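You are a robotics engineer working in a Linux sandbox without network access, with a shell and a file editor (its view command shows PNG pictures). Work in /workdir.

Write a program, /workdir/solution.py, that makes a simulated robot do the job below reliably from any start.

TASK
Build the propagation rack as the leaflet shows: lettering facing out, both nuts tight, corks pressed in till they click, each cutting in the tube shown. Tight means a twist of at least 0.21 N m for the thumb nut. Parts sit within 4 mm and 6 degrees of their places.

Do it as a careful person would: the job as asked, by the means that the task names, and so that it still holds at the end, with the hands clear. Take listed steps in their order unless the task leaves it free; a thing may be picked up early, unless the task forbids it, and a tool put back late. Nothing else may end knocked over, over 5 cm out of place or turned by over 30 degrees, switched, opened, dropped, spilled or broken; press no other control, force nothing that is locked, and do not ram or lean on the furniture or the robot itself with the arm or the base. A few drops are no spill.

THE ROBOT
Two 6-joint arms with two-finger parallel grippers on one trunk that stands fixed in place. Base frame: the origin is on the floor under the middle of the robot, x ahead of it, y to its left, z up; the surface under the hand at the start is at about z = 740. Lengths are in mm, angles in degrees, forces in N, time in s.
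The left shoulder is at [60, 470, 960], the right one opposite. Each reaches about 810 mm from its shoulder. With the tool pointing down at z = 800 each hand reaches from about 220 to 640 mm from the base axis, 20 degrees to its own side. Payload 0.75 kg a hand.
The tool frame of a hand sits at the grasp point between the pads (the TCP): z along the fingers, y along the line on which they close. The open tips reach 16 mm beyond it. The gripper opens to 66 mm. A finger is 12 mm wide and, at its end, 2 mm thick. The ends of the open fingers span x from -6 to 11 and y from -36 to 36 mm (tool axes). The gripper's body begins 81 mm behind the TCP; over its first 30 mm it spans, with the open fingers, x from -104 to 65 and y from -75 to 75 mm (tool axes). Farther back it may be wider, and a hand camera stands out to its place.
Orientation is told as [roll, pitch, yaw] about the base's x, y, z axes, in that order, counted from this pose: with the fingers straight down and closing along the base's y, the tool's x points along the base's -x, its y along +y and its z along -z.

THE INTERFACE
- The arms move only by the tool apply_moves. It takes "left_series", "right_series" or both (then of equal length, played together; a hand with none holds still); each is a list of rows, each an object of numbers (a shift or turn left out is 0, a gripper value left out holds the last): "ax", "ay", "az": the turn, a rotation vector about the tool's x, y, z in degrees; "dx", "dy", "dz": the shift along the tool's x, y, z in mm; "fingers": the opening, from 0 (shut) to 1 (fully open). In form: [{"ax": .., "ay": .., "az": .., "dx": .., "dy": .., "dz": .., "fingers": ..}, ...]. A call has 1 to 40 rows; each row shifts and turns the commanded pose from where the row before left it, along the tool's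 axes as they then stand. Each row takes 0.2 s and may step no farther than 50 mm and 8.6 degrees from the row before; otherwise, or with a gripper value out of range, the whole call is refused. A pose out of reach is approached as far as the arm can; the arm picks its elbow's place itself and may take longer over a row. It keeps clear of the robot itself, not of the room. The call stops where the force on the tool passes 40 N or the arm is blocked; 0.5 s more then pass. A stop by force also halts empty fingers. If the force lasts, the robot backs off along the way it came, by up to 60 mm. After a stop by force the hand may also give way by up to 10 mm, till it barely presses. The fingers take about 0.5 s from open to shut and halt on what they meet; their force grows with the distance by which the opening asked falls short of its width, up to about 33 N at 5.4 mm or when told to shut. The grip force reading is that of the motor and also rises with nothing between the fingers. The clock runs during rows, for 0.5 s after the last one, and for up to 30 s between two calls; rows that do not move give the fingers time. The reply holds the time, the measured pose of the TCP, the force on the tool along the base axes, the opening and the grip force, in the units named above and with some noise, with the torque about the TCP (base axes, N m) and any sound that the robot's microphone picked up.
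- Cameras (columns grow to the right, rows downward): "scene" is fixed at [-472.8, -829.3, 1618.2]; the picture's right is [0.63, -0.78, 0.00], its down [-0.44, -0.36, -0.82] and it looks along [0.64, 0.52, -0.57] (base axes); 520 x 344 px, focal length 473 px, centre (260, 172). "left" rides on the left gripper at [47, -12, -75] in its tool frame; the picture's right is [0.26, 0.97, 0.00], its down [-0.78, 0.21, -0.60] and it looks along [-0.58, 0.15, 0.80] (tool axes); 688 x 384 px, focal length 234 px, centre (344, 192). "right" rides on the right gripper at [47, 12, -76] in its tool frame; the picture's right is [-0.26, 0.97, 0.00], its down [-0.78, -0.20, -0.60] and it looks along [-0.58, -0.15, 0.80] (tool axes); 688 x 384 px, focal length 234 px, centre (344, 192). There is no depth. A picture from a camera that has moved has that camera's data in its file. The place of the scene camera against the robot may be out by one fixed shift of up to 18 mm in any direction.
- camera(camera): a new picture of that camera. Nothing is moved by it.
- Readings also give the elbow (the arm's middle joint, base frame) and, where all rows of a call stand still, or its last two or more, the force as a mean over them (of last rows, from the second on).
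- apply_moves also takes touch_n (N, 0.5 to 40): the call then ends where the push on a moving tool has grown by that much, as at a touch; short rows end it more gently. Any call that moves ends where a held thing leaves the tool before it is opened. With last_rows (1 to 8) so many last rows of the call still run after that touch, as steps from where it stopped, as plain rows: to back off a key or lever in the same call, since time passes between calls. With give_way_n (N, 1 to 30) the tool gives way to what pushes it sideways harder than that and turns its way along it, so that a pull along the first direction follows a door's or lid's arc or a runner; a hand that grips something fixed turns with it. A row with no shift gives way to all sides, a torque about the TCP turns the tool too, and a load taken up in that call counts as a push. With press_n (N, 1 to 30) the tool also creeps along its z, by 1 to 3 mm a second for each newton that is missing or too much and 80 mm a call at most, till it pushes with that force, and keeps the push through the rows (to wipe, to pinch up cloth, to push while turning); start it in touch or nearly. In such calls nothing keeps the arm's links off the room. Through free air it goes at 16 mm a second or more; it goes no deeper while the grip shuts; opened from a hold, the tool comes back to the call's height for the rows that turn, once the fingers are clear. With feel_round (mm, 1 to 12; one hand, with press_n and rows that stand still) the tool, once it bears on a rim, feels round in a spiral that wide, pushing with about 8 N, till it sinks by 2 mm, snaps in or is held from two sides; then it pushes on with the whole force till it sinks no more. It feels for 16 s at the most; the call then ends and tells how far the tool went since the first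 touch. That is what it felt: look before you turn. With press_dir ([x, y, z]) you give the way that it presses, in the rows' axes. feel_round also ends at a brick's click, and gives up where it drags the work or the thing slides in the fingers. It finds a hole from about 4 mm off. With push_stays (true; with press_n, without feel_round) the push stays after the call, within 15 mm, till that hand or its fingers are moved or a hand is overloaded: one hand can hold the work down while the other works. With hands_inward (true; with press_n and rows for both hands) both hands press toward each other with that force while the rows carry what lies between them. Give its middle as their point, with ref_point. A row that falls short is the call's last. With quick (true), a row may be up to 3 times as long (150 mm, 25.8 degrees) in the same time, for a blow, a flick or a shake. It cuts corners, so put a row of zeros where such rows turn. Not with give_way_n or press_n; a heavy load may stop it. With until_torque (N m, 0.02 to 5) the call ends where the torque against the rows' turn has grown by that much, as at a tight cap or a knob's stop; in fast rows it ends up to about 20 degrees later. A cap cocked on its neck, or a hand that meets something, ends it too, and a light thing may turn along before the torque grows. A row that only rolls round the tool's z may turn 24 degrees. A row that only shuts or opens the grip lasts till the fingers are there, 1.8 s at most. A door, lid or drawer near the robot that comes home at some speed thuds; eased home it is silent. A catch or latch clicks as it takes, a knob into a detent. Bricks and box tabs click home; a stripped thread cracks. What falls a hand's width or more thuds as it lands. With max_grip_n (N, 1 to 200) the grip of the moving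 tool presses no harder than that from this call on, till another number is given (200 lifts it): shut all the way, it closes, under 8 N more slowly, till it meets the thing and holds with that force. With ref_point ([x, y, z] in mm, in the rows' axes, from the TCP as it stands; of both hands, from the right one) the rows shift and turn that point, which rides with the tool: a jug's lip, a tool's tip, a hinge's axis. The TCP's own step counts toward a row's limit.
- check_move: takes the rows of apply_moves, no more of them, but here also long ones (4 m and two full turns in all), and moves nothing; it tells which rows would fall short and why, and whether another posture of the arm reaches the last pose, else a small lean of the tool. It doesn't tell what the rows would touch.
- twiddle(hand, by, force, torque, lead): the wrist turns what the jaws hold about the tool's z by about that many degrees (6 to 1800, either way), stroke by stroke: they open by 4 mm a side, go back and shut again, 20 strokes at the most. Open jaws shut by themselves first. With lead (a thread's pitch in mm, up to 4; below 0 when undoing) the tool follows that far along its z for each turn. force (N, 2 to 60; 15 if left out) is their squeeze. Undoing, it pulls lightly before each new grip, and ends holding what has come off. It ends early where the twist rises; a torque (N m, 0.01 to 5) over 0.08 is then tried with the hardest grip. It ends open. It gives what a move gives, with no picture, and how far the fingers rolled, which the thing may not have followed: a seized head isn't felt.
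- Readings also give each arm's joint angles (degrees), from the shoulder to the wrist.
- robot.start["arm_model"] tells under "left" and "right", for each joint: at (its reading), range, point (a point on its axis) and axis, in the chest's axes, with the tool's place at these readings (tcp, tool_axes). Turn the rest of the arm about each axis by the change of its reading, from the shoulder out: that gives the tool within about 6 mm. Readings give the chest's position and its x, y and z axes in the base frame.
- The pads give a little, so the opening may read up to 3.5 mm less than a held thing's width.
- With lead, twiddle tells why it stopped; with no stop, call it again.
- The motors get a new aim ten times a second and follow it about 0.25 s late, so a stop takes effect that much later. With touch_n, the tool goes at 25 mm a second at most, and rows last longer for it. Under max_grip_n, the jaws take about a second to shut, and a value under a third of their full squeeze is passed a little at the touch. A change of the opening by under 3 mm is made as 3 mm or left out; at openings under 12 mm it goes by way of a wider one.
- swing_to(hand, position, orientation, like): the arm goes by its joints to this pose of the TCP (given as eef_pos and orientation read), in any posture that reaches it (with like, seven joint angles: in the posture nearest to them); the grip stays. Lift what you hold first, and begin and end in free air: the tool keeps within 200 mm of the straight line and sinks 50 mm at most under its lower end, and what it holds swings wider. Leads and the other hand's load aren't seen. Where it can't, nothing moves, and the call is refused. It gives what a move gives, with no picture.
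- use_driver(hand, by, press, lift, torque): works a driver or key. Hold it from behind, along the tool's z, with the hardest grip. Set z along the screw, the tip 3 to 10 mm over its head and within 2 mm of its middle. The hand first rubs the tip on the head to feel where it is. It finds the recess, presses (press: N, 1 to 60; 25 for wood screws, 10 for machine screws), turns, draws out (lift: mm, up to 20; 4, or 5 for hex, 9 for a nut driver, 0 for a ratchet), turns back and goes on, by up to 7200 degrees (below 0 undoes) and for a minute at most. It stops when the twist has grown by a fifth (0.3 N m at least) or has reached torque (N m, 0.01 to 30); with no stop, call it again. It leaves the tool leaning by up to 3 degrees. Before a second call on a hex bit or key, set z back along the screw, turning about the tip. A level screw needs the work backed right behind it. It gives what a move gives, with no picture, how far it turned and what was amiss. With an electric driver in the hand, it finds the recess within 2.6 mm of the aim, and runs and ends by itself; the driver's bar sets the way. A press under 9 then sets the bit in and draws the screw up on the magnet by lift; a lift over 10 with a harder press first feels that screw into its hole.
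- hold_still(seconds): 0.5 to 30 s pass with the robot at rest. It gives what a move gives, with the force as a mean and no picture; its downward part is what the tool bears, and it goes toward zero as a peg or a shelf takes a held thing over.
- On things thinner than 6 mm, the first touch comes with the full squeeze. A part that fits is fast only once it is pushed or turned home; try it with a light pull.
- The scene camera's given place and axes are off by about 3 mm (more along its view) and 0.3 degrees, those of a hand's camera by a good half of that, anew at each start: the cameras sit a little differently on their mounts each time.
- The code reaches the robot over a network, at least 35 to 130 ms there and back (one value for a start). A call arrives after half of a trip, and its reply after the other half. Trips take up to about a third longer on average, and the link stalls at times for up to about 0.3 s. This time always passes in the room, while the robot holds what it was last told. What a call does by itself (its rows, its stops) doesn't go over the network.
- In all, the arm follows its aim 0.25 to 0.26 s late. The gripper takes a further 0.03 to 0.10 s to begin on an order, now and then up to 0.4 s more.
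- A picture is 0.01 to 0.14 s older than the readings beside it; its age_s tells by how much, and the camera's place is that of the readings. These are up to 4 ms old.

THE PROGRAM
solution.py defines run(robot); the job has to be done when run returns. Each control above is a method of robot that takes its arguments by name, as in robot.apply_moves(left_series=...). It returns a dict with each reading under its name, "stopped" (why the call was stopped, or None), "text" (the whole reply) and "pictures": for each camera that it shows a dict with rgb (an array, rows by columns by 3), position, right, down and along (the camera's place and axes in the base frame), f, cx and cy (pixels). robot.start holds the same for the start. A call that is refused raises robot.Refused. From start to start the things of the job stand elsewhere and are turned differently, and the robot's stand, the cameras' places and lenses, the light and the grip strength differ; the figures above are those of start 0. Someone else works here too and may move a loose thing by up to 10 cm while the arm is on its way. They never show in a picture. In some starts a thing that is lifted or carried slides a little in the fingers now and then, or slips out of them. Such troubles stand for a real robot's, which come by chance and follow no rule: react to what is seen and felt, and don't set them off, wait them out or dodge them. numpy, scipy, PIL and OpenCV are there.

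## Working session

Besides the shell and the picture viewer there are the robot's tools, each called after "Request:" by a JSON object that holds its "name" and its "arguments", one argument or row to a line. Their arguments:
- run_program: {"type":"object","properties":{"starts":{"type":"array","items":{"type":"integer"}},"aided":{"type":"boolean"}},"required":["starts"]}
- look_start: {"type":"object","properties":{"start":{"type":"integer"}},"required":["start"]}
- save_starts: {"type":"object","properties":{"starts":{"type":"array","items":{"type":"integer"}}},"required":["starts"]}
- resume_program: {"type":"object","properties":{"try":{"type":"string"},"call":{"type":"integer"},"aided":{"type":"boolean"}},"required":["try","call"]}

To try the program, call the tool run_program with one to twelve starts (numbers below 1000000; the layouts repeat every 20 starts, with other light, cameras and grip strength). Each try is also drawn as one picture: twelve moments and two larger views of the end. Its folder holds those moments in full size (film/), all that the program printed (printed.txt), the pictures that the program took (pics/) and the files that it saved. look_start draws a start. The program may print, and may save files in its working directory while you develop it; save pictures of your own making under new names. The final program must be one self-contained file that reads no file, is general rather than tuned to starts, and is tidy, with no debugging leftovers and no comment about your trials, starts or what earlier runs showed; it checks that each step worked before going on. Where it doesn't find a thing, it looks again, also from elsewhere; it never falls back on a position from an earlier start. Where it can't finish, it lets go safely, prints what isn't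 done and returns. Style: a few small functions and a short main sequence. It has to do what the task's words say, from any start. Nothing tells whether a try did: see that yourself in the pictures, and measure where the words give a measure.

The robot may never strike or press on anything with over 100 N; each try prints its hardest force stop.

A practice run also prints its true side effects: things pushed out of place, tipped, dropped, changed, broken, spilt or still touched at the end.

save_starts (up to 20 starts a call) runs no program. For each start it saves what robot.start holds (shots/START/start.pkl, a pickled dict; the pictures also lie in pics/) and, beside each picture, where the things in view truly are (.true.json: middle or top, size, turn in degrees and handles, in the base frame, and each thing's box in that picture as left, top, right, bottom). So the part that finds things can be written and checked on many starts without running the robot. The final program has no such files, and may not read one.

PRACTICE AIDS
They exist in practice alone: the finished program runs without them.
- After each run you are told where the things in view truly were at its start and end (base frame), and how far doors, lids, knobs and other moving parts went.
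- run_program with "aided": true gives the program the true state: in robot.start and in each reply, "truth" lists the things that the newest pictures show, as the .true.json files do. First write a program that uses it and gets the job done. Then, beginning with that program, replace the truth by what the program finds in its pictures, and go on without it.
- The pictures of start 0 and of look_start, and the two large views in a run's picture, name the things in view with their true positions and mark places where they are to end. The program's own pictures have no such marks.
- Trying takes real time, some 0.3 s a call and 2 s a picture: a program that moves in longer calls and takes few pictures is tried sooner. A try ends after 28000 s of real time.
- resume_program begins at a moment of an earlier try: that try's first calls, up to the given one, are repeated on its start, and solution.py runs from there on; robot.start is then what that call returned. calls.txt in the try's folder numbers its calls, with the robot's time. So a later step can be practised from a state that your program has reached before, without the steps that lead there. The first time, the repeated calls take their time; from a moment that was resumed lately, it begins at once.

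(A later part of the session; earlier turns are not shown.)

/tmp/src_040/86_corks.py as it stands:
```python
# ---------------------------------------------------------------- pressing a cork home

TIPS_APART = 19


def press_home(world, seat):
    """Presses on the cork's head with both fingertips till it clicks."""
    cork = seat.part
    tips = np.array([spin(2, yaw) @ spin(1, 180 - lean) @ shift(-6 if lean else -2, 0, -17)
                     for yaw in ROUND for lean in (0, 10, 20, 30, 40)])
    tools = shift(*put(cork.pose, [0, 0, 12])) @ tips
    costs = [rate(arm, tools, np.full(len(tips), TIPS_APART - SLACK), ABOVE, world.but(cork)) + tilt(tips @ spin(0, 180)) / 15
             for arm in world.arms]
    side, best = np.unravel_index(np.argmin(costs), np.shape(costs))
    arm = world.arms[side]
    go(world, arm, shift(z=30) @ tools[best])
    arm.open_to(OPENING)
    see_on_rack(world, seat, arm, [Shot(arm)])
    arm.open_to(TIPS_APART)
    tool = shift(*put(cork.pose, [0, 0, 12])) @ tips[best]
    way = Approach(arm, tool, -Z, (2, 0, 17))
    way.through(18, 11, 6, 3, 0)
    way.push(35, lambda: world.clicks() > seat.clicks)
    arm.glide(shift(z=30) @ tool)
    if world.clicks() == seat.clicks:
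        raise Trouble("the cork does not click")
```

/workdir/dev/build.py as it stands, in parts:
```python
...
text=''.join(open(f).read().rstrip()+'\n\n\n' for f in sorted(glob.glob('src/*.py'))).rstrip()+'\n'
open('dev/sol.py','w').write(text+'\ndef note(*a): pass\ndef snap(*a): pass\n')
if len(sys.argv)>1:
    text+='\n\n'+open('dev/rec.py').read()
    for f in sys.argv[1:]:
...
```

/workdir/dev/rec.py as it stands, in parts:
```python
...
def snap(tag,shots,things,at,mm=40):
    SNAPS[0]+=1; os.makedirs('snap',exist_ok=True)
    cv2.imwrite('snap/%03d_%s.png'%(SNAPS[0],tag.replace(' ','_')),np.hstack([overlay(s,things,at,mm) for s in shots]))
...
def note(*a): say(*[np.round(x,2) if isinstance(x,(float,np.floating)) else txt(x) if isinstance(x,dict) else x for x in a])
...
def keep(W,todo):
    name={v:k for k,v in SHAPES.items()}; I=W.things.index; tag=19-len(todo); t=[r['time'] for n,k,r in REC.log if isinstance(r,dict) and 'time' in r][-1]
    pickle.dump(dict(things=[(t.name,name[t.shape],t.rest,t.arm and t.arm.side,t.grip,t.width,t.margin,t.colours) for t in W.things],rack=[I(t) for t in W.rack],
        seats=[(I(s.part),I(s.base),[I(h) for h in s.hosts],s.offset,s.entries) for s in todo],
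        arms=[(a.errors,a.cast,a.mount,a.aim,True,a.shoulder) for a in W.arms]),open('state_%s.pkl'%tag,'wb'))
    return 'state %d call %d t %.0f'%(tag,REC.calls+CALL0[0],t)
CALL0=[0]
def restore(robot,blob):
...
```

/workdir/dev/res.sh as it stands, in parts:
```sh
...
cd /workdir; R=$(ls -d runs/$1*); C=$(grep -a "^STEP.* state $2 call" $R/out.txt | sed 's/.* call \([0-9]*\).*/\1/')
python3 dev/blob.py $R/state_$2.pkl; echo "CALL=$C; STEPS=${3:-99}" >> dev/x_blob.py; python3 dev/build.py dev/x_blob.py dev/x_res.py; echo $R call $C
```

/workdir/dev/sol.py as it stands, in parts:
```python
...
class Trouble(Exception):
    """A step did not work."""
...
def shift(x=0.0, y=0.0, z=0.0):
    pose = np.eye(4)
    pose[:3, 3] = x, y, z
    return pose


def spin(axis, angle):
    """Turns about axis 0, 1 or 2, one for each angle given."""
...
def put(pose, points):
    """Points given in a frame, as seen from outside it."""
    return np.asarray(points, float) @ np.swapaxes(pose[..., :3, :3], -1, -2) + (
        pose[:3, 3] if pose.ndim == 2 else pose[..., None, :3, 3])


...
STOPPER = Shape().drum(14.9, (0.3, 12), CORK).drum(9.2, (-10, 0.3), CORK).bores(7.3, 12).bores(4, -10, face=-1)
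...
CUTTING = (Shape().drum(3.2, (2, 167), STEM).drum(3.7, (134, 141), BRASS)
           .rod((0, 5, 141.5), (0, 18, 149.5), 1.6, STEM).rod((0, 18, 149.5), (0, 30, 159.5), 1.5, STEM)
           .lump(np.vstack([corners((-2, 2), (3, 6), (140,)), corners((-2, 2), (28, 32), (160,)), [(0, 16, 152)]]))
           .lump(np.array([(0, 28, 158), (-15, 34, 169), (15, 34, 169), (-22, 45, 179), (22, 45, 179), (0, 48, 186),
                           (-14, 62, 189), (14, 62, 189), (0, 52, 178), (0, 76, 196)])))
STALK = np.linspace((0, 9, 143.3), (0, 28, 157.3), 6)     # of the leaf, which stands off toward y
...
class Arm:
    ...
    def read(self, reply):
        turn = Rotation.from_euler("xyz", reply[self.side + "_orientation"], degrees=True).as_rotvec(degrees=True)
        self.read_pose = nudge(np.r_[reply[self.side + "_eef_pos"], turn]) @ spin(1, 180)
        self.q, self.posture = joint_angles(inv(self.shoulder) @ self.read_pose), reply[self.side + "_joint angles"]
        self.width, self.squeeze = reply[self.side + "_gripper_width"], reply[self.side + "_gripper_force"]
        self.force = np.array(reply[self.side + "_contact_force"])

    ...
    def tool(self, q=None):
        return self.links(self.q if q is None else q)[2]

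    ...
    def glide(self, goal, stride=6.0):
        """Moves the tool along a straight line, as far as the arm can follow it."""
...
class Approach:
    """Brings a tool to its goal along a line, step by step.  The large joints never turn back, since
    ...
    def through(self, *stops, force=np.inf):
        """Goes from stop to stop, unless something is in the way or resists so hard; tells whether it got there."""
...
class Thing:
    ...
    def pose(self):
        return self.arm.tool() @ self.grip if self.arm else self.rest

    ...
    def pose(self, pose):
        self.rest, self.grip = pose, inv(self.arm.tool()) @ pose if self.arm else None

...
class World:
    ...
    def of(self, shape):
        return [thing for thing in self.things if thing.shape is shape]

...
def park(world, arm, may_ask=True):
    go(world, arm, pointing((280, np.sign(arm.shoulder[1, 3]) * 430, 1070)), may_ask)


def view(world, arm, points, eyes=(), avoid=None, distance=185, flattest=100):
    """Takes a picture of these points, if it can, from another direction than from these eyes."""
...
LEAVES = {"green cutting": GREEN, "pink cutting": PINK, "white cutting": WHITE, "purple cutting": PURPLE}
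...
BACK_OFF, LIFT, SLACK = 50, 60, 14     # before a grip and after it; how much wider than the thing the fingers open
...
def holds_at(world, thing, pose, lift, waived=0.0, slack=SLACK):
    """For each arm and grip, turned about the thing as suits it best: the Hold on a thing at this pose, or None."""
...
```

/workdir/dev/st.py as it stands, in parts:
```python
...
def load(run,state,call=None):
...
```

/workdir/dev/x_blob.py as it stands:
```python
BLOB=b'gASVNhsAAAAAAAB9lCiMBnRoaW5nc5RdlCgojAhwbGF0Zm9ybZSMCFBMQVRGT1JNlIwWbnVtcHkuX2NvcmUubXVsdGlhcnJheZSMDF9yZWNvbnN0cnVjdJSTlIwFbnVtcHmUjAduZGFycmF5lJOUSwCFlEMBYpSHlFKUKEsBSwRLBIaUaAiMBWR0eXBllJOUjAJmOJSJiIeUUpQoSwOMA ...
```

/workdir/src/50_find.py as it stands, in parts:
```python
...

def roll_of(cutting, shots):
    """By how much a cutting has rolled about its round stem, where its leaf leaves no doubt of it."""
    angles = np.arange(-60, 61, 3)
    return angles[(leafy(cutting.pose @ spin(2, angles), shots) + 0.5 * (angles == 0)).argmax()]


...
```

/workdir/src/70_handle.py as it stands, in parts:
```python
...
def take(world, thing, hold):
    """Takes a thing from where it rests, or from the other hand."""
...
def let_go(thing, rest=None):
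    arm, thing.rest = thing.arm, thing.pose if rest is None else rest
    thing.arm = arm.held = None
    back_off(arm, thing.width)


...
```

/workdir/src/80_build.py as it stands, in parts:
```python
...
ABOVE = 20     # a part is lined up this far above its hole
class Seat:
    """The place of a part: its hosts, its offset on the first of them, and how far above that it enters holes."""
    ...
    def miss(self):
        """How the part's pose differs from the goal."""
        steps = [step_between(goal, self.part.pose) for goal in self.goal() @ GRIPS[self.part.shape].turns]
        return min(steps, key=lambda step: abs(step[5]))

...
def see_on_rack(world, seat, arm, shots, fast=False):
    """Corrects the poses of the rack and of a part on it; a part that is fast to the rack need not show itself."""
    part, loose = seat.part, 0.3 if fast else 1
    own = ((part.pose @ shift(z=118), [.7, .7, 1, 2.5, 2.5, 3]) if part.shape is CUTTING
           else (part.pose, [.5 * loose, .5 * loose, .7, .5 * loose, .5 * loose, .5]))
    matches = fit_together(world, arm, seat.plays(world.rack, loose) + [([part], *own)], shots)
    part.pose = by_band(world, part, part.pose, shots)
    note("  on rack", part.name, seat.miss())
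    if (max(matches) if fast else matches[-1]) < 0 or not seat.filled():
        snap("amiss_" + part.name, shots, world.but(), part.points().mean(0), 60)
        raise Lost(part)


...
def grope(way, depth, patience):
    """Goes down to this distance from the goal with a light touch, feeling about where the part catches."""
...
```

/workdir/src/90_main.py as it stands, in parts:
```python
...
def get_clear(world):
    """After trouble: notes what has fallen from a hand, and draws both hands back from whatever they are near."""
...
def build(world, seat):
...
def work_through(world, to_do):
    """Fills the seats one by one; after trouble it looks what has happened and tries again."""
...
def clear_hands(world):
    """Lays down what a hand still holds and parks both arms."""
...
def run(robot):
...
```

View /workdir/v/a.png

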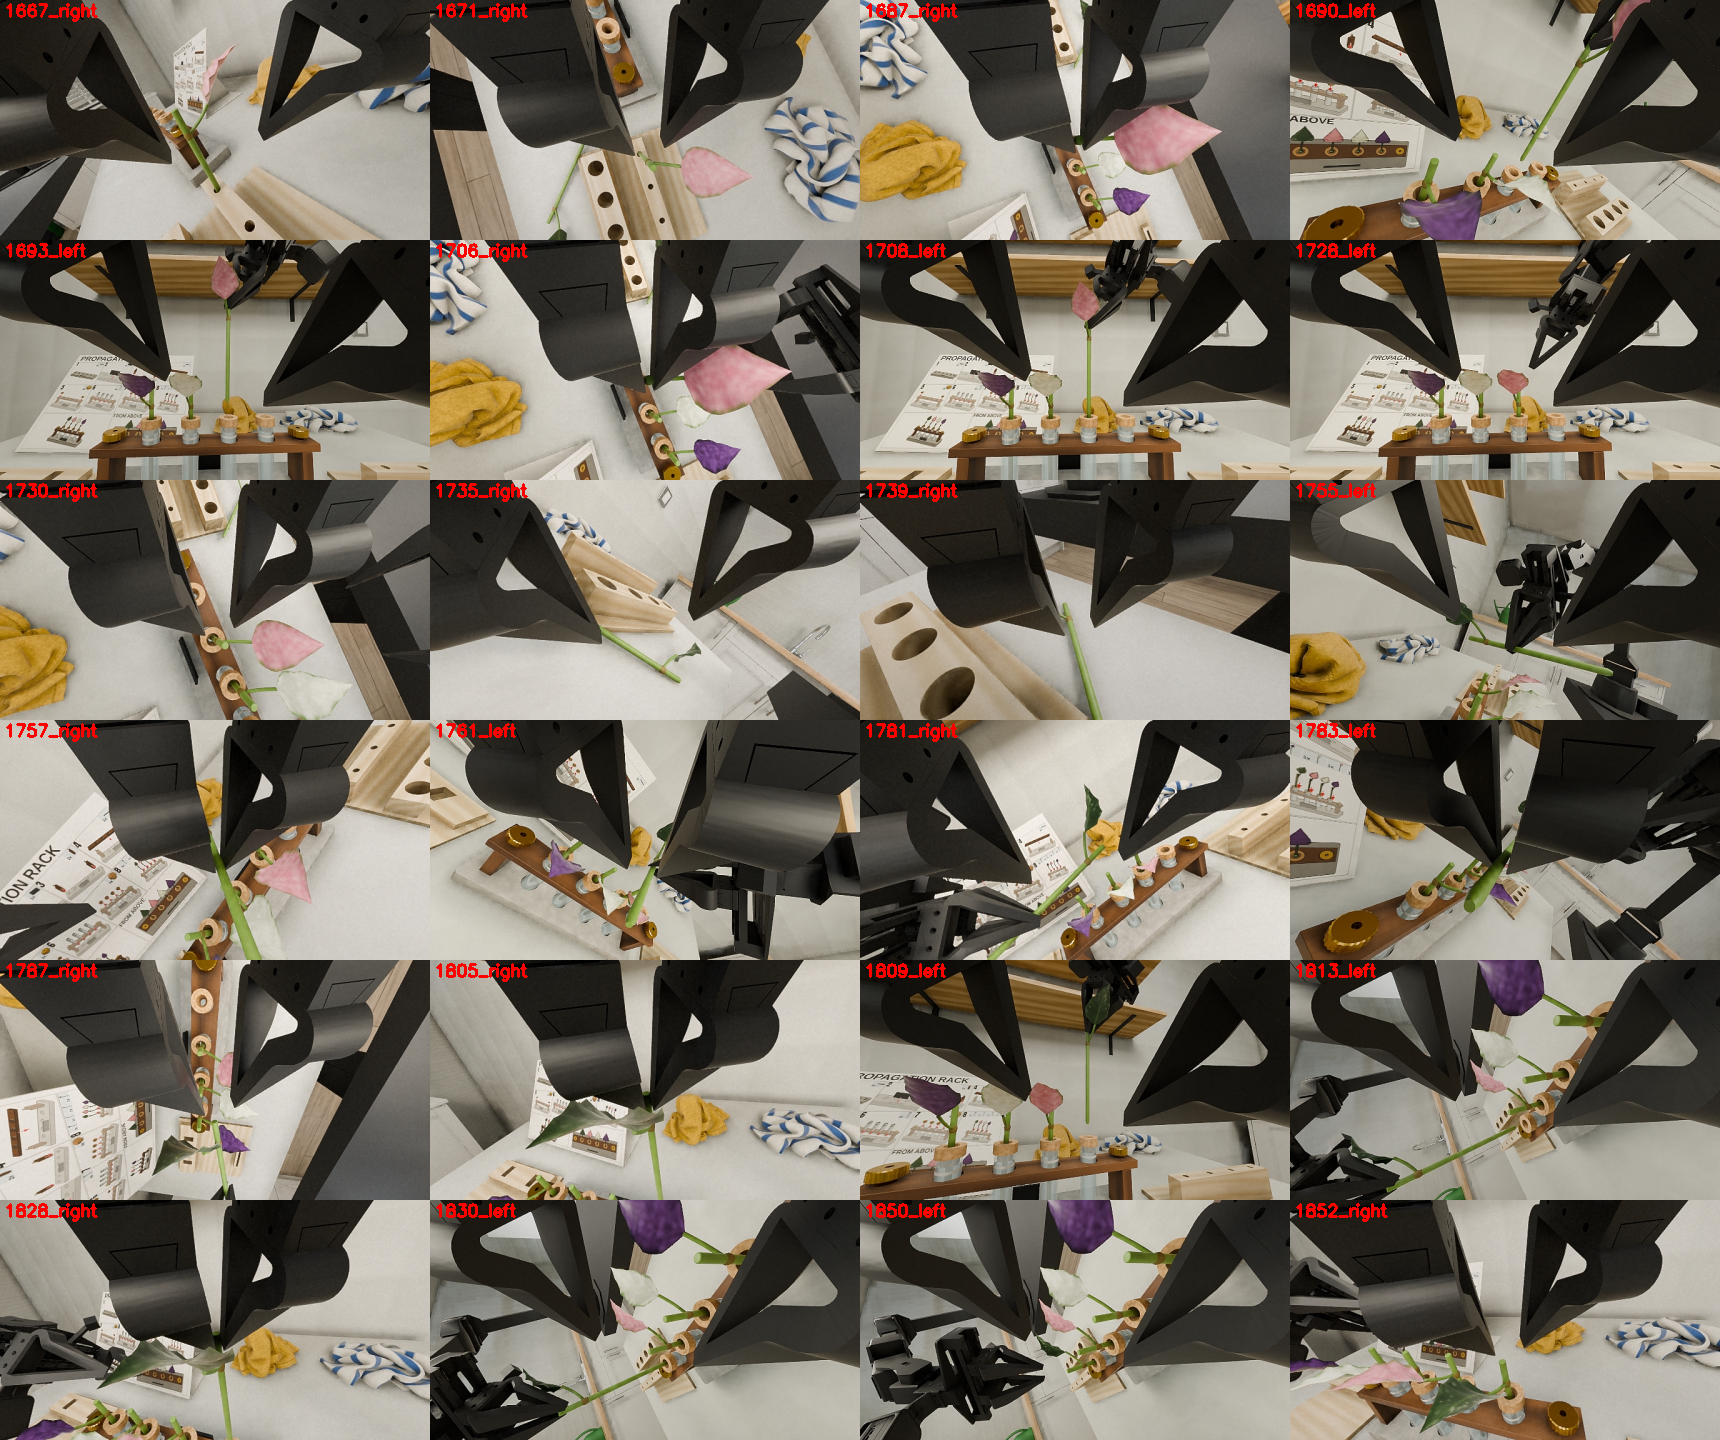

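```bash
cd /workdir; diff -r src keep/src_053 && echo src-same; sed -n 40,75p src/70_handle.py; cat src/86_corks.py | head -5; sed -n 95,129p src/90_main.py; grep -a "^STEP.*cutting" runs/053_start100[0-9]/out.txt runs/053_start101*/out.txt | grep "state 15"; for r in runs/053_*; do python3 - "$r" <<'E'
import pickle,sys,numpy as np
S=pickle.load(open(sys.argv[1]+'/state_15.pkl','rb')); b=[t for t in S['things'] if t[0]=='base'][0][2]
print(sys.argv[1],b[:3,3].round(),np.degrees(np.arctan2(b[1,0],b[0,0])).round())
E
done
```

```text
src-same
def take(world, thing, hold):
    """Takes a thing from where it rests, or from the other hand."""
    arm, giver = hold.arm, thing.arm
    if not giver:
        park(world, arm.other)
    ready = hold.tool @ shift(z=-BACK_OFF)
    shots = view(world, arm, thing.points(), [(thing.pose @ ready @ arm.mount)[:3, 3]])
    if giver:
        see_in_hand(world, thing, [Shot(giver), *shots])
    arm.open_to(hold.width + hold.slack)
    go(world, arm, thing.pose @ ready)
    shots.append(Shot(arm))
    confirm(world, thing, shots)
    tool, by_the_leaf = thing.pose @ hold.tool, thing.shape is CUTTING and hold.tool[2, 3] > STALK[0, 2]
    roll = roll_of(thing, shots) if by_the_leaf else 0
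    note("take", thing.name, arm.side, "lean", tilt(tool @ spin(0, 180)), "width", hold.width, "roll", roll)
    snap("take_" + thing.name, shots, world.but(), put(tool, [0, 0, 10]), 45)
    if thing.shape is CUTTING:      # a finger that comes down on it would crush it
        Approach(arm, tool, tool[:3, 2]).through(32, 22, 16, 12, 9, 6, 4, 2, 0, force=5.5)
    else:
        Approach(arm, tool, tool[:3, 2]).through(32, 20, 10, 4, 0)
    arm.shut(GRIPS[thing.shape].force)
    miss = step_between(tool, arm.tool())
    note("  shut", miss, arm.width)
    if not holding(arm, hold.width):
        back_off(arm, hold.width)
        raise Lost(thing)
    old_width, arm.held, thing.arm, thing.width = thing.width, thing, arm, hold.width
    thing.grip = shift(-miss[0], 0, -miss[2]) @ inv(hold.tool) @ spin(2, roll)
    if giver:
        giver.held = None
        back_off(giver, old_width)
        park(world, giver)
    else:
        arm.glide(shift(z=LIFT) @ arm.tool(), 5)
    check_hold(thing)
# ---------------------------------------------------------------- pressing a cork home

TIPS_APART = 19


            build(world, seat)
            to_do.remove(seat)
            trouble = None
        except (Trouble, world.robot.Refused, LookupError, ValueError) as error:
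            trouble, seat.failures = error, seat.failures + 1
            note("TROUBLE", seat.part.name, trouble, "" if isinstance(error, Trouble) else traceback.format_exc())
            if seat.failures == 19:
                raise


def clear_hands(world):
    """Lays down what a hand still holds and parks both arms."""
    get_clear(world)
    for arm in world.arms:
        if arm.held:
            lay_aside(world, arm.held)
    for arm in world.arms:
        park(world, arm)


def run(robot):
    world, to_do = World(robot), None
    try:
        survey(world)
        to_do = steps_of_leaflet(world)
        work_through(world, to_do)
    except Exception as trouble:
        note(traceback.format_exc())
        left = ", ".join(seat.part.name for seat in to_do) if to_do else "all steps"
        print("Stopped, as %s. Not done: %s." % (trouble, left))
    try:
        clear_hands(world)
    except Exception as trouble:
        note(traceback.format_exc())
        print("The hands are not clear: %s." % trouble)
runs/053_start1000/out.txt:STEP green cutting state 15 call 1319 t 2456
runs/053_start1001/out.txt:STEP green cutting state 15 call 1394 t 2551
runs/053_start1002/out.txt:STEP green cutting state 15 call 1463 t 2609
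runs/053_start1003/out.txt:STEP green cutting state 15 call 1385 t 2525
runs/053_start1004/out.txt:STEP green cutting state 15 call 1402 t 2682
runs/053_start1005/out.txt:STEP green cutting state 15 call 1382 t 2597
runs/053_start1006/out.txt:STEP green cutting state 15 call 1295 t 2489
runs/053_start1007/out.txt:STEP green cutting state 15 call 1246 t 2380
runs/053_start1008/out.txt:STEP green cutting state 15 call 1320 t 2482
runs/053_start1009/out.txt:STEP green cutting state 15 call 1366 t 2530
runs/053_start1011/out.txt:STEP purple cutting state 15 call 1432 t 2657
runs/053_start1017/out.txt:STEP green cutting state 15 call 1408 t 2647
runs/053_start1000 [398. -85. 767.] -86.0
runs/053_start1001 [445. -98. 767.] -90.0
runs/053_start1002 [521.  28. 766.] -111.0
runs/053_start1003 [454. -38. 766.] -84.0
runs/053_start1004 [496.  41. 766.] -88.0
runs/053_start1005 [418. -73. 767.] -84.0
runs/053_start1006 [448. -39. 767.] -82.0
runs/053_start1007 [395. -55. 766.] -92.0
runs/053_start1008 [403. -56. 767.] -94.0
runs/053_start1009 [478. -26. 766.] -98.0
runs/053_start1011 [526. -64. 766.] 92.0
runs/053_start1017 [518.  32. 765.] -93.0
```

```bash
cd /workdir; python3 - <<'E'
import re
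def sub(f,a,b):
    s=open(f).read(); assert s.count(a)==1,(f,a,s.count(a)); open(f,'w').write(s.replace(a,b))
sub('src/70_handle.py','def take(world, thing, hold):','def take(world, thing, hold, lift=LIFT):')
sub('src/70_handle.py','''    else:
        arm.glide(shift(z=LIFT) @ arm.tool(), 5)
    check_hold''','''    else:
        arm.glide(shift(z=lift) @ arm.tool(), 5)
    check_hold''')
sub('src/50_find.py','''def roll_of(cutting, shots):
    """By how much a cutting has rolled about its round stem, where its leaf leaves no doubt of it."""''','''def roll_of(cutting, shots, doubt=0.5):
    """By how much a cutting has rolled about its round stem, where its leaf outweighs this much doubt of it."""''')
sub('src/50_find.py','+ 0.5 * (angles == 0))','+ doubt * (angles == 0))')
sub('src/90_main.py','''        work_through(world, to_do)
    except''','''        cuttings = to_do[-len(LEAVES):]
        work_through(world, to_do)
        to_do = cuttings
        aim_leaves(world, to_do)
    except''')
open('src/88_leaves.py','w').write('''# ---------------------------------------------------------------- turning the leaves

ASTRAY = 3.5     # a leaf that is turned by more than this is set right


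def leaf_miss(world, seat):
    """By how much a cutting is turned in its tube, as seen from above."""
    cutting = seat.part
    for arm in sorted(world.arms, key=lambda arm: norm(arm.shoulder[:3, 3] - cutting.pose[:3, 3])):
        if shots := view(world, arm, put(cutting.pose, STALK), flattest=25):
            see_on_rack(world, seat, arm, shots)
            cutting.pose = cutting.pose @ spin(2, roll_of(cutting, shots, 0.1))
            see_on_rack(world, seat, arm, shots)
            note("LEAF", cutting.name, arm.side, seat.miss(), true_turn(cutting.name))
            return seat.miss()[5]
        park(world, arm)
    raise Trouble("the %s cannot be seen from above" % cutting.name)


def twist(world, seat):
    """Raises a cutting a little in its tube and sets it down again as it should stand."""
    cutting, goal = seat.part, seat.goal()
    pairs = zip(*[holds_at(world, cutting, pose, ABOVE) for pose in (cutting.pose, goal)])
    hold = min(filter(all, pairs), key=lambda pair: pair[0].cost + pair[1].cost)[0]
    try:
        take(world, cutting, hold, ABOVE)
        way = Approach(hold.arm, goal @ inv(cutting.grip), -Z, cutting.grip[:3, 3])
        way.through(15, 11, 8)
        grope(way, -1, 2)
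    finally:
        if cutting.arm:
            let_go(cutting, goal)


def aim_leaves(world, to_do):
    """Goes over the cuttings till each leaf is seen to point as the leaflet shows."""
    for _ in range(5):
        for seat in list(to_do):
            try:
                if abs(leaf_miss(world, seat)) < ASTRAY:
                    to_do.remove(seat)
                else:
                    twist(world, seat)
            except (Trouble, world.robot.Refused, ValueError):
                note("TROUBLE", seat.part.name, traceback.format_exc())
                get_clear(world)
    if to_do:
        raise Trouble("a leaf stays turned")
''')
open('dev/rec.py','a').write('''
def true_turn(name):
    out={}
    for n,k,r in REC.log[::-1][:40]:
        if isinstance(r,dict) and r.get('truth'):
            T=r['truth']; T=T if isinstance(T,list) else [t for v in T.values() for t in (v if isinstance(v,list) else [])]
            for t in T:
                if t['name'] in(name,'rack base','rack rail'): out.setdefault(t['name'],(t['yaw'],t['tilt']))
            if name in out: break
    return 'true %s'%out
''')
sub('src/80_build.py','note("  on rack", part.name, seat.miss())','note("  on rack", part.name, seat.miss(), true_turn(part.name))')
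sub('dev/build.py',"def snap(*a): pass\\n'","def snap(*a): pass\\ndef true_turn(*a): pass\\n'")
open('dev/x_leaf.py','w').write('''def run(robot):
    CALL0[0]=CALL; W,todo=restore(robot,BLOB); cuttings=list(todo); goal=Seat.goal
    errs=dict(zip([s.part.name for s in todo],(14,0,-7,5)))
    Seat.goal=lambda s:goal(s)@spin(2,errs.get(s.part.name,0))
    work_through(W,todo)
    Seat.goal=goal; note("STEP leaves",keep(W,cuttings))
    try: aim_leaves(W,cuttings)
    finally:
        for s in [s for s in [Seat(t,W.rack[0],[min(W.of(STOPPER),key=lambda c:norm(c.pose[:2,3]-t.pose[:2,3]))],(0,0,-106),[118,7]) for t in W.of(CUTTING)]]: leaf_miss(W,s)
        clear_hands(W)
''')
E
python3 - <<'E'
import pickle
L=pickle.load(open('/workdir/runs/017_start0/rec.pkl','rb'))
for n,k,r in L:
    if n=='camera': print(type(r['truth']),str(r['truth'])[:400]); break
E
python3 dev/blob.py runs/053_start1002/state_15.pkl; echo "CALL=1463" >> dev/x_blob.py; python3 dev/build.py dev/x_blob.py dev/x_leaf.py
```

```text
<class 'list'> [{'name': 'rack base', 'centre': [401.0, -90.0, 753.0], 'size': [340.0, 100.0, 27.0], 'yaw': -86.0, 'tilt': 0, 'foot_top_z': [740.0, 767.0]}, {'name': 'rack rail', 'centre': [258.0, -56.0, 746.0], 'size': [330.0, 44.0, 12.0], 'yaw': -96.0, 'tilt': 0, 'foot_top_z': [740.0, 752.0]}, {'name': 'name plate', 'centre': [285.0, 255.0, 770.0], 'size': [80.0, 5.0, 42.0], 'yaw': -90.0, 'tilt': 0, 'foot_top_
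2407 lines
```

Request:
{"name": "resume_program", "arguments": {
  "try": "053_start1002",
  "call": 1463,
  "aided": true
}}

```text
start 1002: the program ran to its end; ended at 3377 s after 436 calls; force stops 0; side effects: none; picture: runs/055_start1002/film.png
truly, at the start (base frame, mm): rack base middle [522.0, 26.0, 753.0], turned -111.0 degrees; rack rail middle [355.0, 28.0, 746.0], turned -85.0 degrees; name plate middle [385.0, 355.0, 770.0], turned -90.0 degrees; rack upright middle [545.0, 405.0, 798.0], turned -90.0 degrees; rack upright middle [545.0, 305.0, 798.0], turned -90.0 degrees; rooting tube middle [420.0, -216.0, 804.0], turned -90.0 degrees; green cutting middle [540.0, -328.0, 845.0], turned -90.0 degrees; rooting tube middle [420.0, -272.0, 804.0], turned -90.0 degrees; pink cutting middle [540.0, -216.0, 845.0], turned -90.0 degrees; rooting tube middle [420.0, -328.0, 804.0], turned -90.0 degrees; white cutting middle [540.0, -384.0, 845.0], turned -90.0 degrees; rooting tube middle [420.0, -384.0, 804.0], turned -90.0 degrees; purple cutting middle [269.0, -284.0, 742.0], turned 27.0 degrees; thumb nut middle [488.0, 400.0, 757.0], turned -90.0 degrees; thumb nut middle [488.0, 310.0, 757.0], turned -90.0 degrees; bored cork middle [435.0, 436.0, 760.0], turned -90.0 degrees
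truly, at the end (base frame, mm): rack base middle [523.0, 27.0, 753.0], turned -112.0 degrees; rack rail middle [533.0, 22.0, 833.0], turned -111.0 degrees; name plate middle [490.0, 40.0, 772.0], turned -112.0 degrees; rack upright middle [588.0, 157.0, 800.0], turned -111.0 degrees; rack upright middle [481.0, -113.0, 800.0], turned -114.0 degrees; rooting tube middle [567.0, 106.0, 806.0], turned 144.0 degrees; green cutting middle [602.0, 93.0, 850.0], turned -109.0 degrees; rooting tube middle [545.0, 49.0, 806.0], turned 30.0 degrees; pink cutting middle [580.0, 36.0, 850.0], turned -111.0 degrees; rooting tube middle [523.0, -6.0, 806.0], turned 30.0 degrees; white cutting middle [559.0, -17.0, 850.0], turned -106.0 degrees; rooting tube middle [502.0, -62.0, 806.0], turned -111.0 degrees; purple cutting middle [536.0, -74.0, 851.0], turned -108.0 degrees; thumb nut middle [588.0, 157.0, 847.0], turned 92.0 degrees; thumb nut middle [481.0, -113.0, 847.0], turned 131.0 degrees; bored cork middle [568.0, 105.0, 862.0], turned -22.0 degrees
 in run
    for s in [s for s in [Seat(t,W.rack[0],[min(W.of(STOPPER),key=lambda c:norm(c.pose[:2,3]-t.pose[:2,3]))],(0,0,-106),[118,7]) for t in W.of(CUTTING)]]: leaf_miss(W,s)
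                                                                                                                                                           ~~~~~~~~~^^^^^
  File "solution.py", line 2141, in leaf_miss
    see_on_rack(world, seat, arm, shots)
    ~~~~~~~~~~~^^^^^^^^^^^^^^^^^^^^^^^^^
  File "solution.py", line 1916, in see_on_rack
    raise Lost(part)
<run_path>.Lost: the white cutting is not where it was
```

```bash
cd /workdir; grep -a "^LEAF\|^TROUBLE\|on rack\|^STEP\|^take\|Lost\|Error" runs/055_start1002/out.txt | cut -c1-220; ls runs/055_start1002/snap | tail -40 | tr '\n' ' '
```

```text
STEP green cutting state 15 call 1463 t 2609
take green cutting right lean 72.52 width 6.4 roll 0
  on rack green cutting [-2.02 -9.62 -0.76 -5.43  0.92 -0.54] true {'rack base': (-112.0, 0), 'rack rail': (-111.0, 0), 'green cutting': (-98.0, 5)}
STEP pink cutting state 16 call 1533 t 2760
take pink cutting right lean 60.15 width 6.4 roll 0
  on rack pink cutting [ -4.79 -11.94  -0.86  -6.44   3.    -3.36] true {'rack base': (-112.0, 0), 'rack rail': (-111.0, 0), 'pink cutting': (-129.0, 5)}
STEP white cutting state 17 call 1620 t 2911
take white cutting right lean 44.6 width 6.4 roll 0
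  on rack white cutting [-0.57 -9.89 -0.22 -5.74  0.87 -0.05] true {'rack base': (-112.0, 0), 'rack rail': (-111.0, 0), 'white cutting': (-118.0, 5)}
STEP purple cutting state 18 call 1691 t 3037
take purple cutting right lean 43.09 width 6.4 roll 0
  on rack purple cutting [  0.99 -10.55  -0.14  -6.03  -0.79  -0.65] true {'rack base': (-112.0, 0), 'rack rail': (-111.0, 0), 'purple cutting': (-109.0, 5)}
STEP leaves state 15 call 1756 t 3161
  on rack green cutting [-0.12 -9.77 -0.64 -5.83  0.52 12.79] true {'rack base': (-112.0, 0), 'rack rail': (-111.0, 0), 'green cutting': (-99.0, 4)}
  on rack green cutting [-0.39 -9.18 -0.66 -5.58  0.54 12.68] true {'rack base': (-112.0, 0), 'rack rail': (-111.0, 0), 'green cutting': (-99.0, 4)}
LEAF green cutting left [-0.39 -9.18 -0.66 -5.58  0.54 12.68] true {'rack base': (-112.0, 0), 'rack rail': (-111.0, 0), 'green cutting': (-99.0, 4)}
take green cutting left lean 24.51 width 6.4 roll 0
  on rack pink cutting [ -4.45 -13.06  -0.6   -7.2    2.84  -4.29] true {'rack base': (-112.0, 0), 'rack rail': (-111.0, 0), 'pink cutting': (-130.0, 5)}
  on rack pink cutting [ -4.29 -14.5   -0.01  -8.35   2.   -16.26] true {'rack base': (-112.0, 0), 'rack rail': (-111.0, 0), 'pink cutting': (-130.0, 5)}
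LEAF pink cutting left [ -4.29 -14.5   -0.01  -8.35   2.   -16.26] true {'rack base': (-112.0, 0), 'rack rail': (-111.0, 0), 'pink cutting': (-130.0, 5)}
take pink cutting left lean 37.67 width 6.4 roll 0
  on rack white cutting [ -1.69 -10.48  -0.13  -6.2    1.18  -7.05] true {'rack base': (-112.0, 0), 'rack rail': (-111.0, 0), 'white cutting': (-118.0, 5)}
  on rack white cutting [ -1.49 -10.72  -0.1   -6.29   1.09  -7.04] true {'rack base': (-112.0, 0), 'rack rail': (-111.0, 0), 'white cutting': (-118.0, 5)}
LEAF white cutting left [ -1.49 -10.72  -0.1   -6.29   1.09  -7.04] true {'rack base': (-112.0, 0), 'rack rail': (-111.0, 0), 'white cutting': (-118.0, 5)}
take white cutting left lean 38.59 width 6.4 roll 0
  on rack purple cutting [ 1.83 -9.51 -0.36 -5.74 -0.58  3.22] true {'rack base': (-112.0, 0), 'rack rail': (-111.0, 0), 'purple cutting': (-108.0, 5)}
  on rack purple cutting [ 2.13 -8.86 -0.42 -5.51 -0.65  2.88] true {'rack base': (-112.0, 0), 'rack rail': (-111.0, 0), 'purple cutting': (-108.0, 5)}
LEAF purple cutting right [ 2.13 -8.86 -0.42 -5.51 -0.65  2.88] true {'rack base': (-112.0, 0), 'rack rail': (-111.0, 0), 'purple cutting': (-108.0, 5)}
  on rack green cutting [ 1.6  -0.83  0.06 -0.56 -0.47 -0.02] true {'rack base': (-112.0, 0), 'rack rail': (-111.0, 0), 'green cutting': (-109.0, 6)}
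  on rack green cutting [ 1.87 -1.11  0.08 -0.74 -0.6  -0.02] true {'rack base': (-112.0, 0), 'rack rail': (-111.0, 0), 'green cutting': (-109.0, 6)}
LEAF green cutting left [ 1.87 -1.11  0.08 -0.74 -0.6  -0.02] true {'rack base': (-112.0, 0), 'rack rail': (-111.0, 0), 'green cutting': (-109.0, 6)}
  on rack pink cutting [ 1.17 -2.07  0.16 -1.17 -0.31  0.53] true {'rack base': (-112.0, 0), 'rack rail': (-111.0, 0), 'pink cutting': (-111.0, 6)}
  on rack pink cutting [ 1.83 -2.82  0.25 -1.57 -0.53  1.05] true {'rack base': (-112.0, 0), 'rack rail': (-111.0, 0), 'pink cutting': (-111.0, 6)}
LEAF pink cutting left [ 1.83 -2.82  0.25 -1.57 -0.53  1.05] true {'rack base': (-112.0, 0), 'rack rail': (-111.0, 0), 'pink cutting': (-111.0, 6)}
  on rack white cutting [ -0.14 -10.01   1.06  -6.18   0.67   3.76] true {'rack base': (-112.0, 0), 'rack rail': (-111.0, 0), 'white cutting': (-106.0, 6)}
  on rack white cutting [ 0.43 -8.78  0.94 -5.26  2.9  51.71] true {'rack base': (-112.0, 0), 'rack rail': (-111.0, 0), 'white cutting': (-106.0, 6)}
TROUBLE white cutting Traceback (most recent call last):
    raise Lost(part)
<run_path>.Lost: the white cutting is not where it was
  on rack white cutting [ 0.92 -8.22  1.01 -5.25  2.6  51.14] true {'rack base': (-112.0, 0), 'rack rail': (-111.0, 0), 'white cutting': (-106.0, 6)}
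TROUBLE white cutting Traceback (most recent call last):
    raise Lost(part)
<run_path>.Lost: the white cutting is not where it was
  on rack white cutting [ 0.82 -7.77  1.05 -5.17  2.67 51.18] true {'rack base': (-112.0, 0), 'rack rail': (-111.0, 0), 'white cutting': (-106.0, 6)}
TROUBLE white cutting Traceback (most recent call last):
    raise Lost(part)
<run_path>.Lost: the white cutting is not where it was
  on rack white cutting [ 0.3  -7.01  0.94 -4.71  2.75 51.21] true {'rack base': (-112.0, 0), 'rack rail': (-111.0, 0), 'white cutting': (-106.0, 6)}
TROUBLE white cutting Traceback (most recent call last):
    raise Lost(part)
<run_path>.Lost: the white cutting is not where it was
  on rack green cutting [ 2.6  -0.74  0.08 -0.91 -1.06 -0.01] true {'rack base': (-112.0, 0), 'rack rail': (-111.0, 0), 'green cutting': (-109.0, 6)}
  on rack green cutting [ 2.3  -0.8   0.03 -0.97 -0.96 -0.01] true {'rack base': (-112.0, 0), 'rack rail': (-111.0, 0), 'green cutting': (-109.0, 6)}
LEAF green cutting left [ 2.3  -0.8   0.03 -0.97 -0.96 -0.01] true {'rack base': (-112.0, 0), 'rack rail': (-111.0, 0), 'green cutting': (-109.0, 6)}
  on rack pink cutting [ 5.52 -2.58  0.21 -1.71 -2.57  0.84] true {'rack base': (-112.0, 0), 'rack rail': (-111.0, 0), 'pink cutting': (-111.0, 6)}
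  on rack pink cutting [ 5.43 -2.22  0.16 -1.49 -2.63 -2.33] true {'rack base': (-112.0, 0), 'rack rail': (-111.0, 0), 'pink cutting': (-111.0, 6)}
LEAF pink cutting left [ 5.43 -2.22  0.16 -1.49 -2.63 -2.33] true {'rack base': (-112.0, 0), 'rack rail': (-111.0, 0), 'pink cutting': (-111.0, 6)}
  on rack white cutting [-0.12 -7.7   1.09 -5.02  2.97 51.21] true {'rack base': (-112.0, 0), 'rack rail': (-111.0, 0), 'white cutting': (-106.0, 6)}
    raise Lost(part)
<run_path>.Lost: the white cutting is not where it was
001_take_green_cutting.png 002_up_green_cutting.png 003_in_green_cutting.png 004_seated_green_cutting.png 005_take_pink_cutting.png 006_up_pink_cutting.png 007_in_pink_cutting.png 008_seated_pink_cutting.png 009_take_white_cutting.png 010_up_white_cutting.png 011_in_white_cutting.png 012_seated_white_cutting.png 013_take_purple_cutting.png 014_up_purple_cutting.png 015_in_purple_cutting.png 016_seated_purple_cutting.png 017_take_green_cutting.png 018_take_pink_cutting.png 019_take_white_cutting.png 020_amiss_white_cutting.png 021_amiss_white_cutting.png 022_amiss_white_cutting.png 023_amiss_white_cutting.png 024_amiss_white_cutting.png 
```

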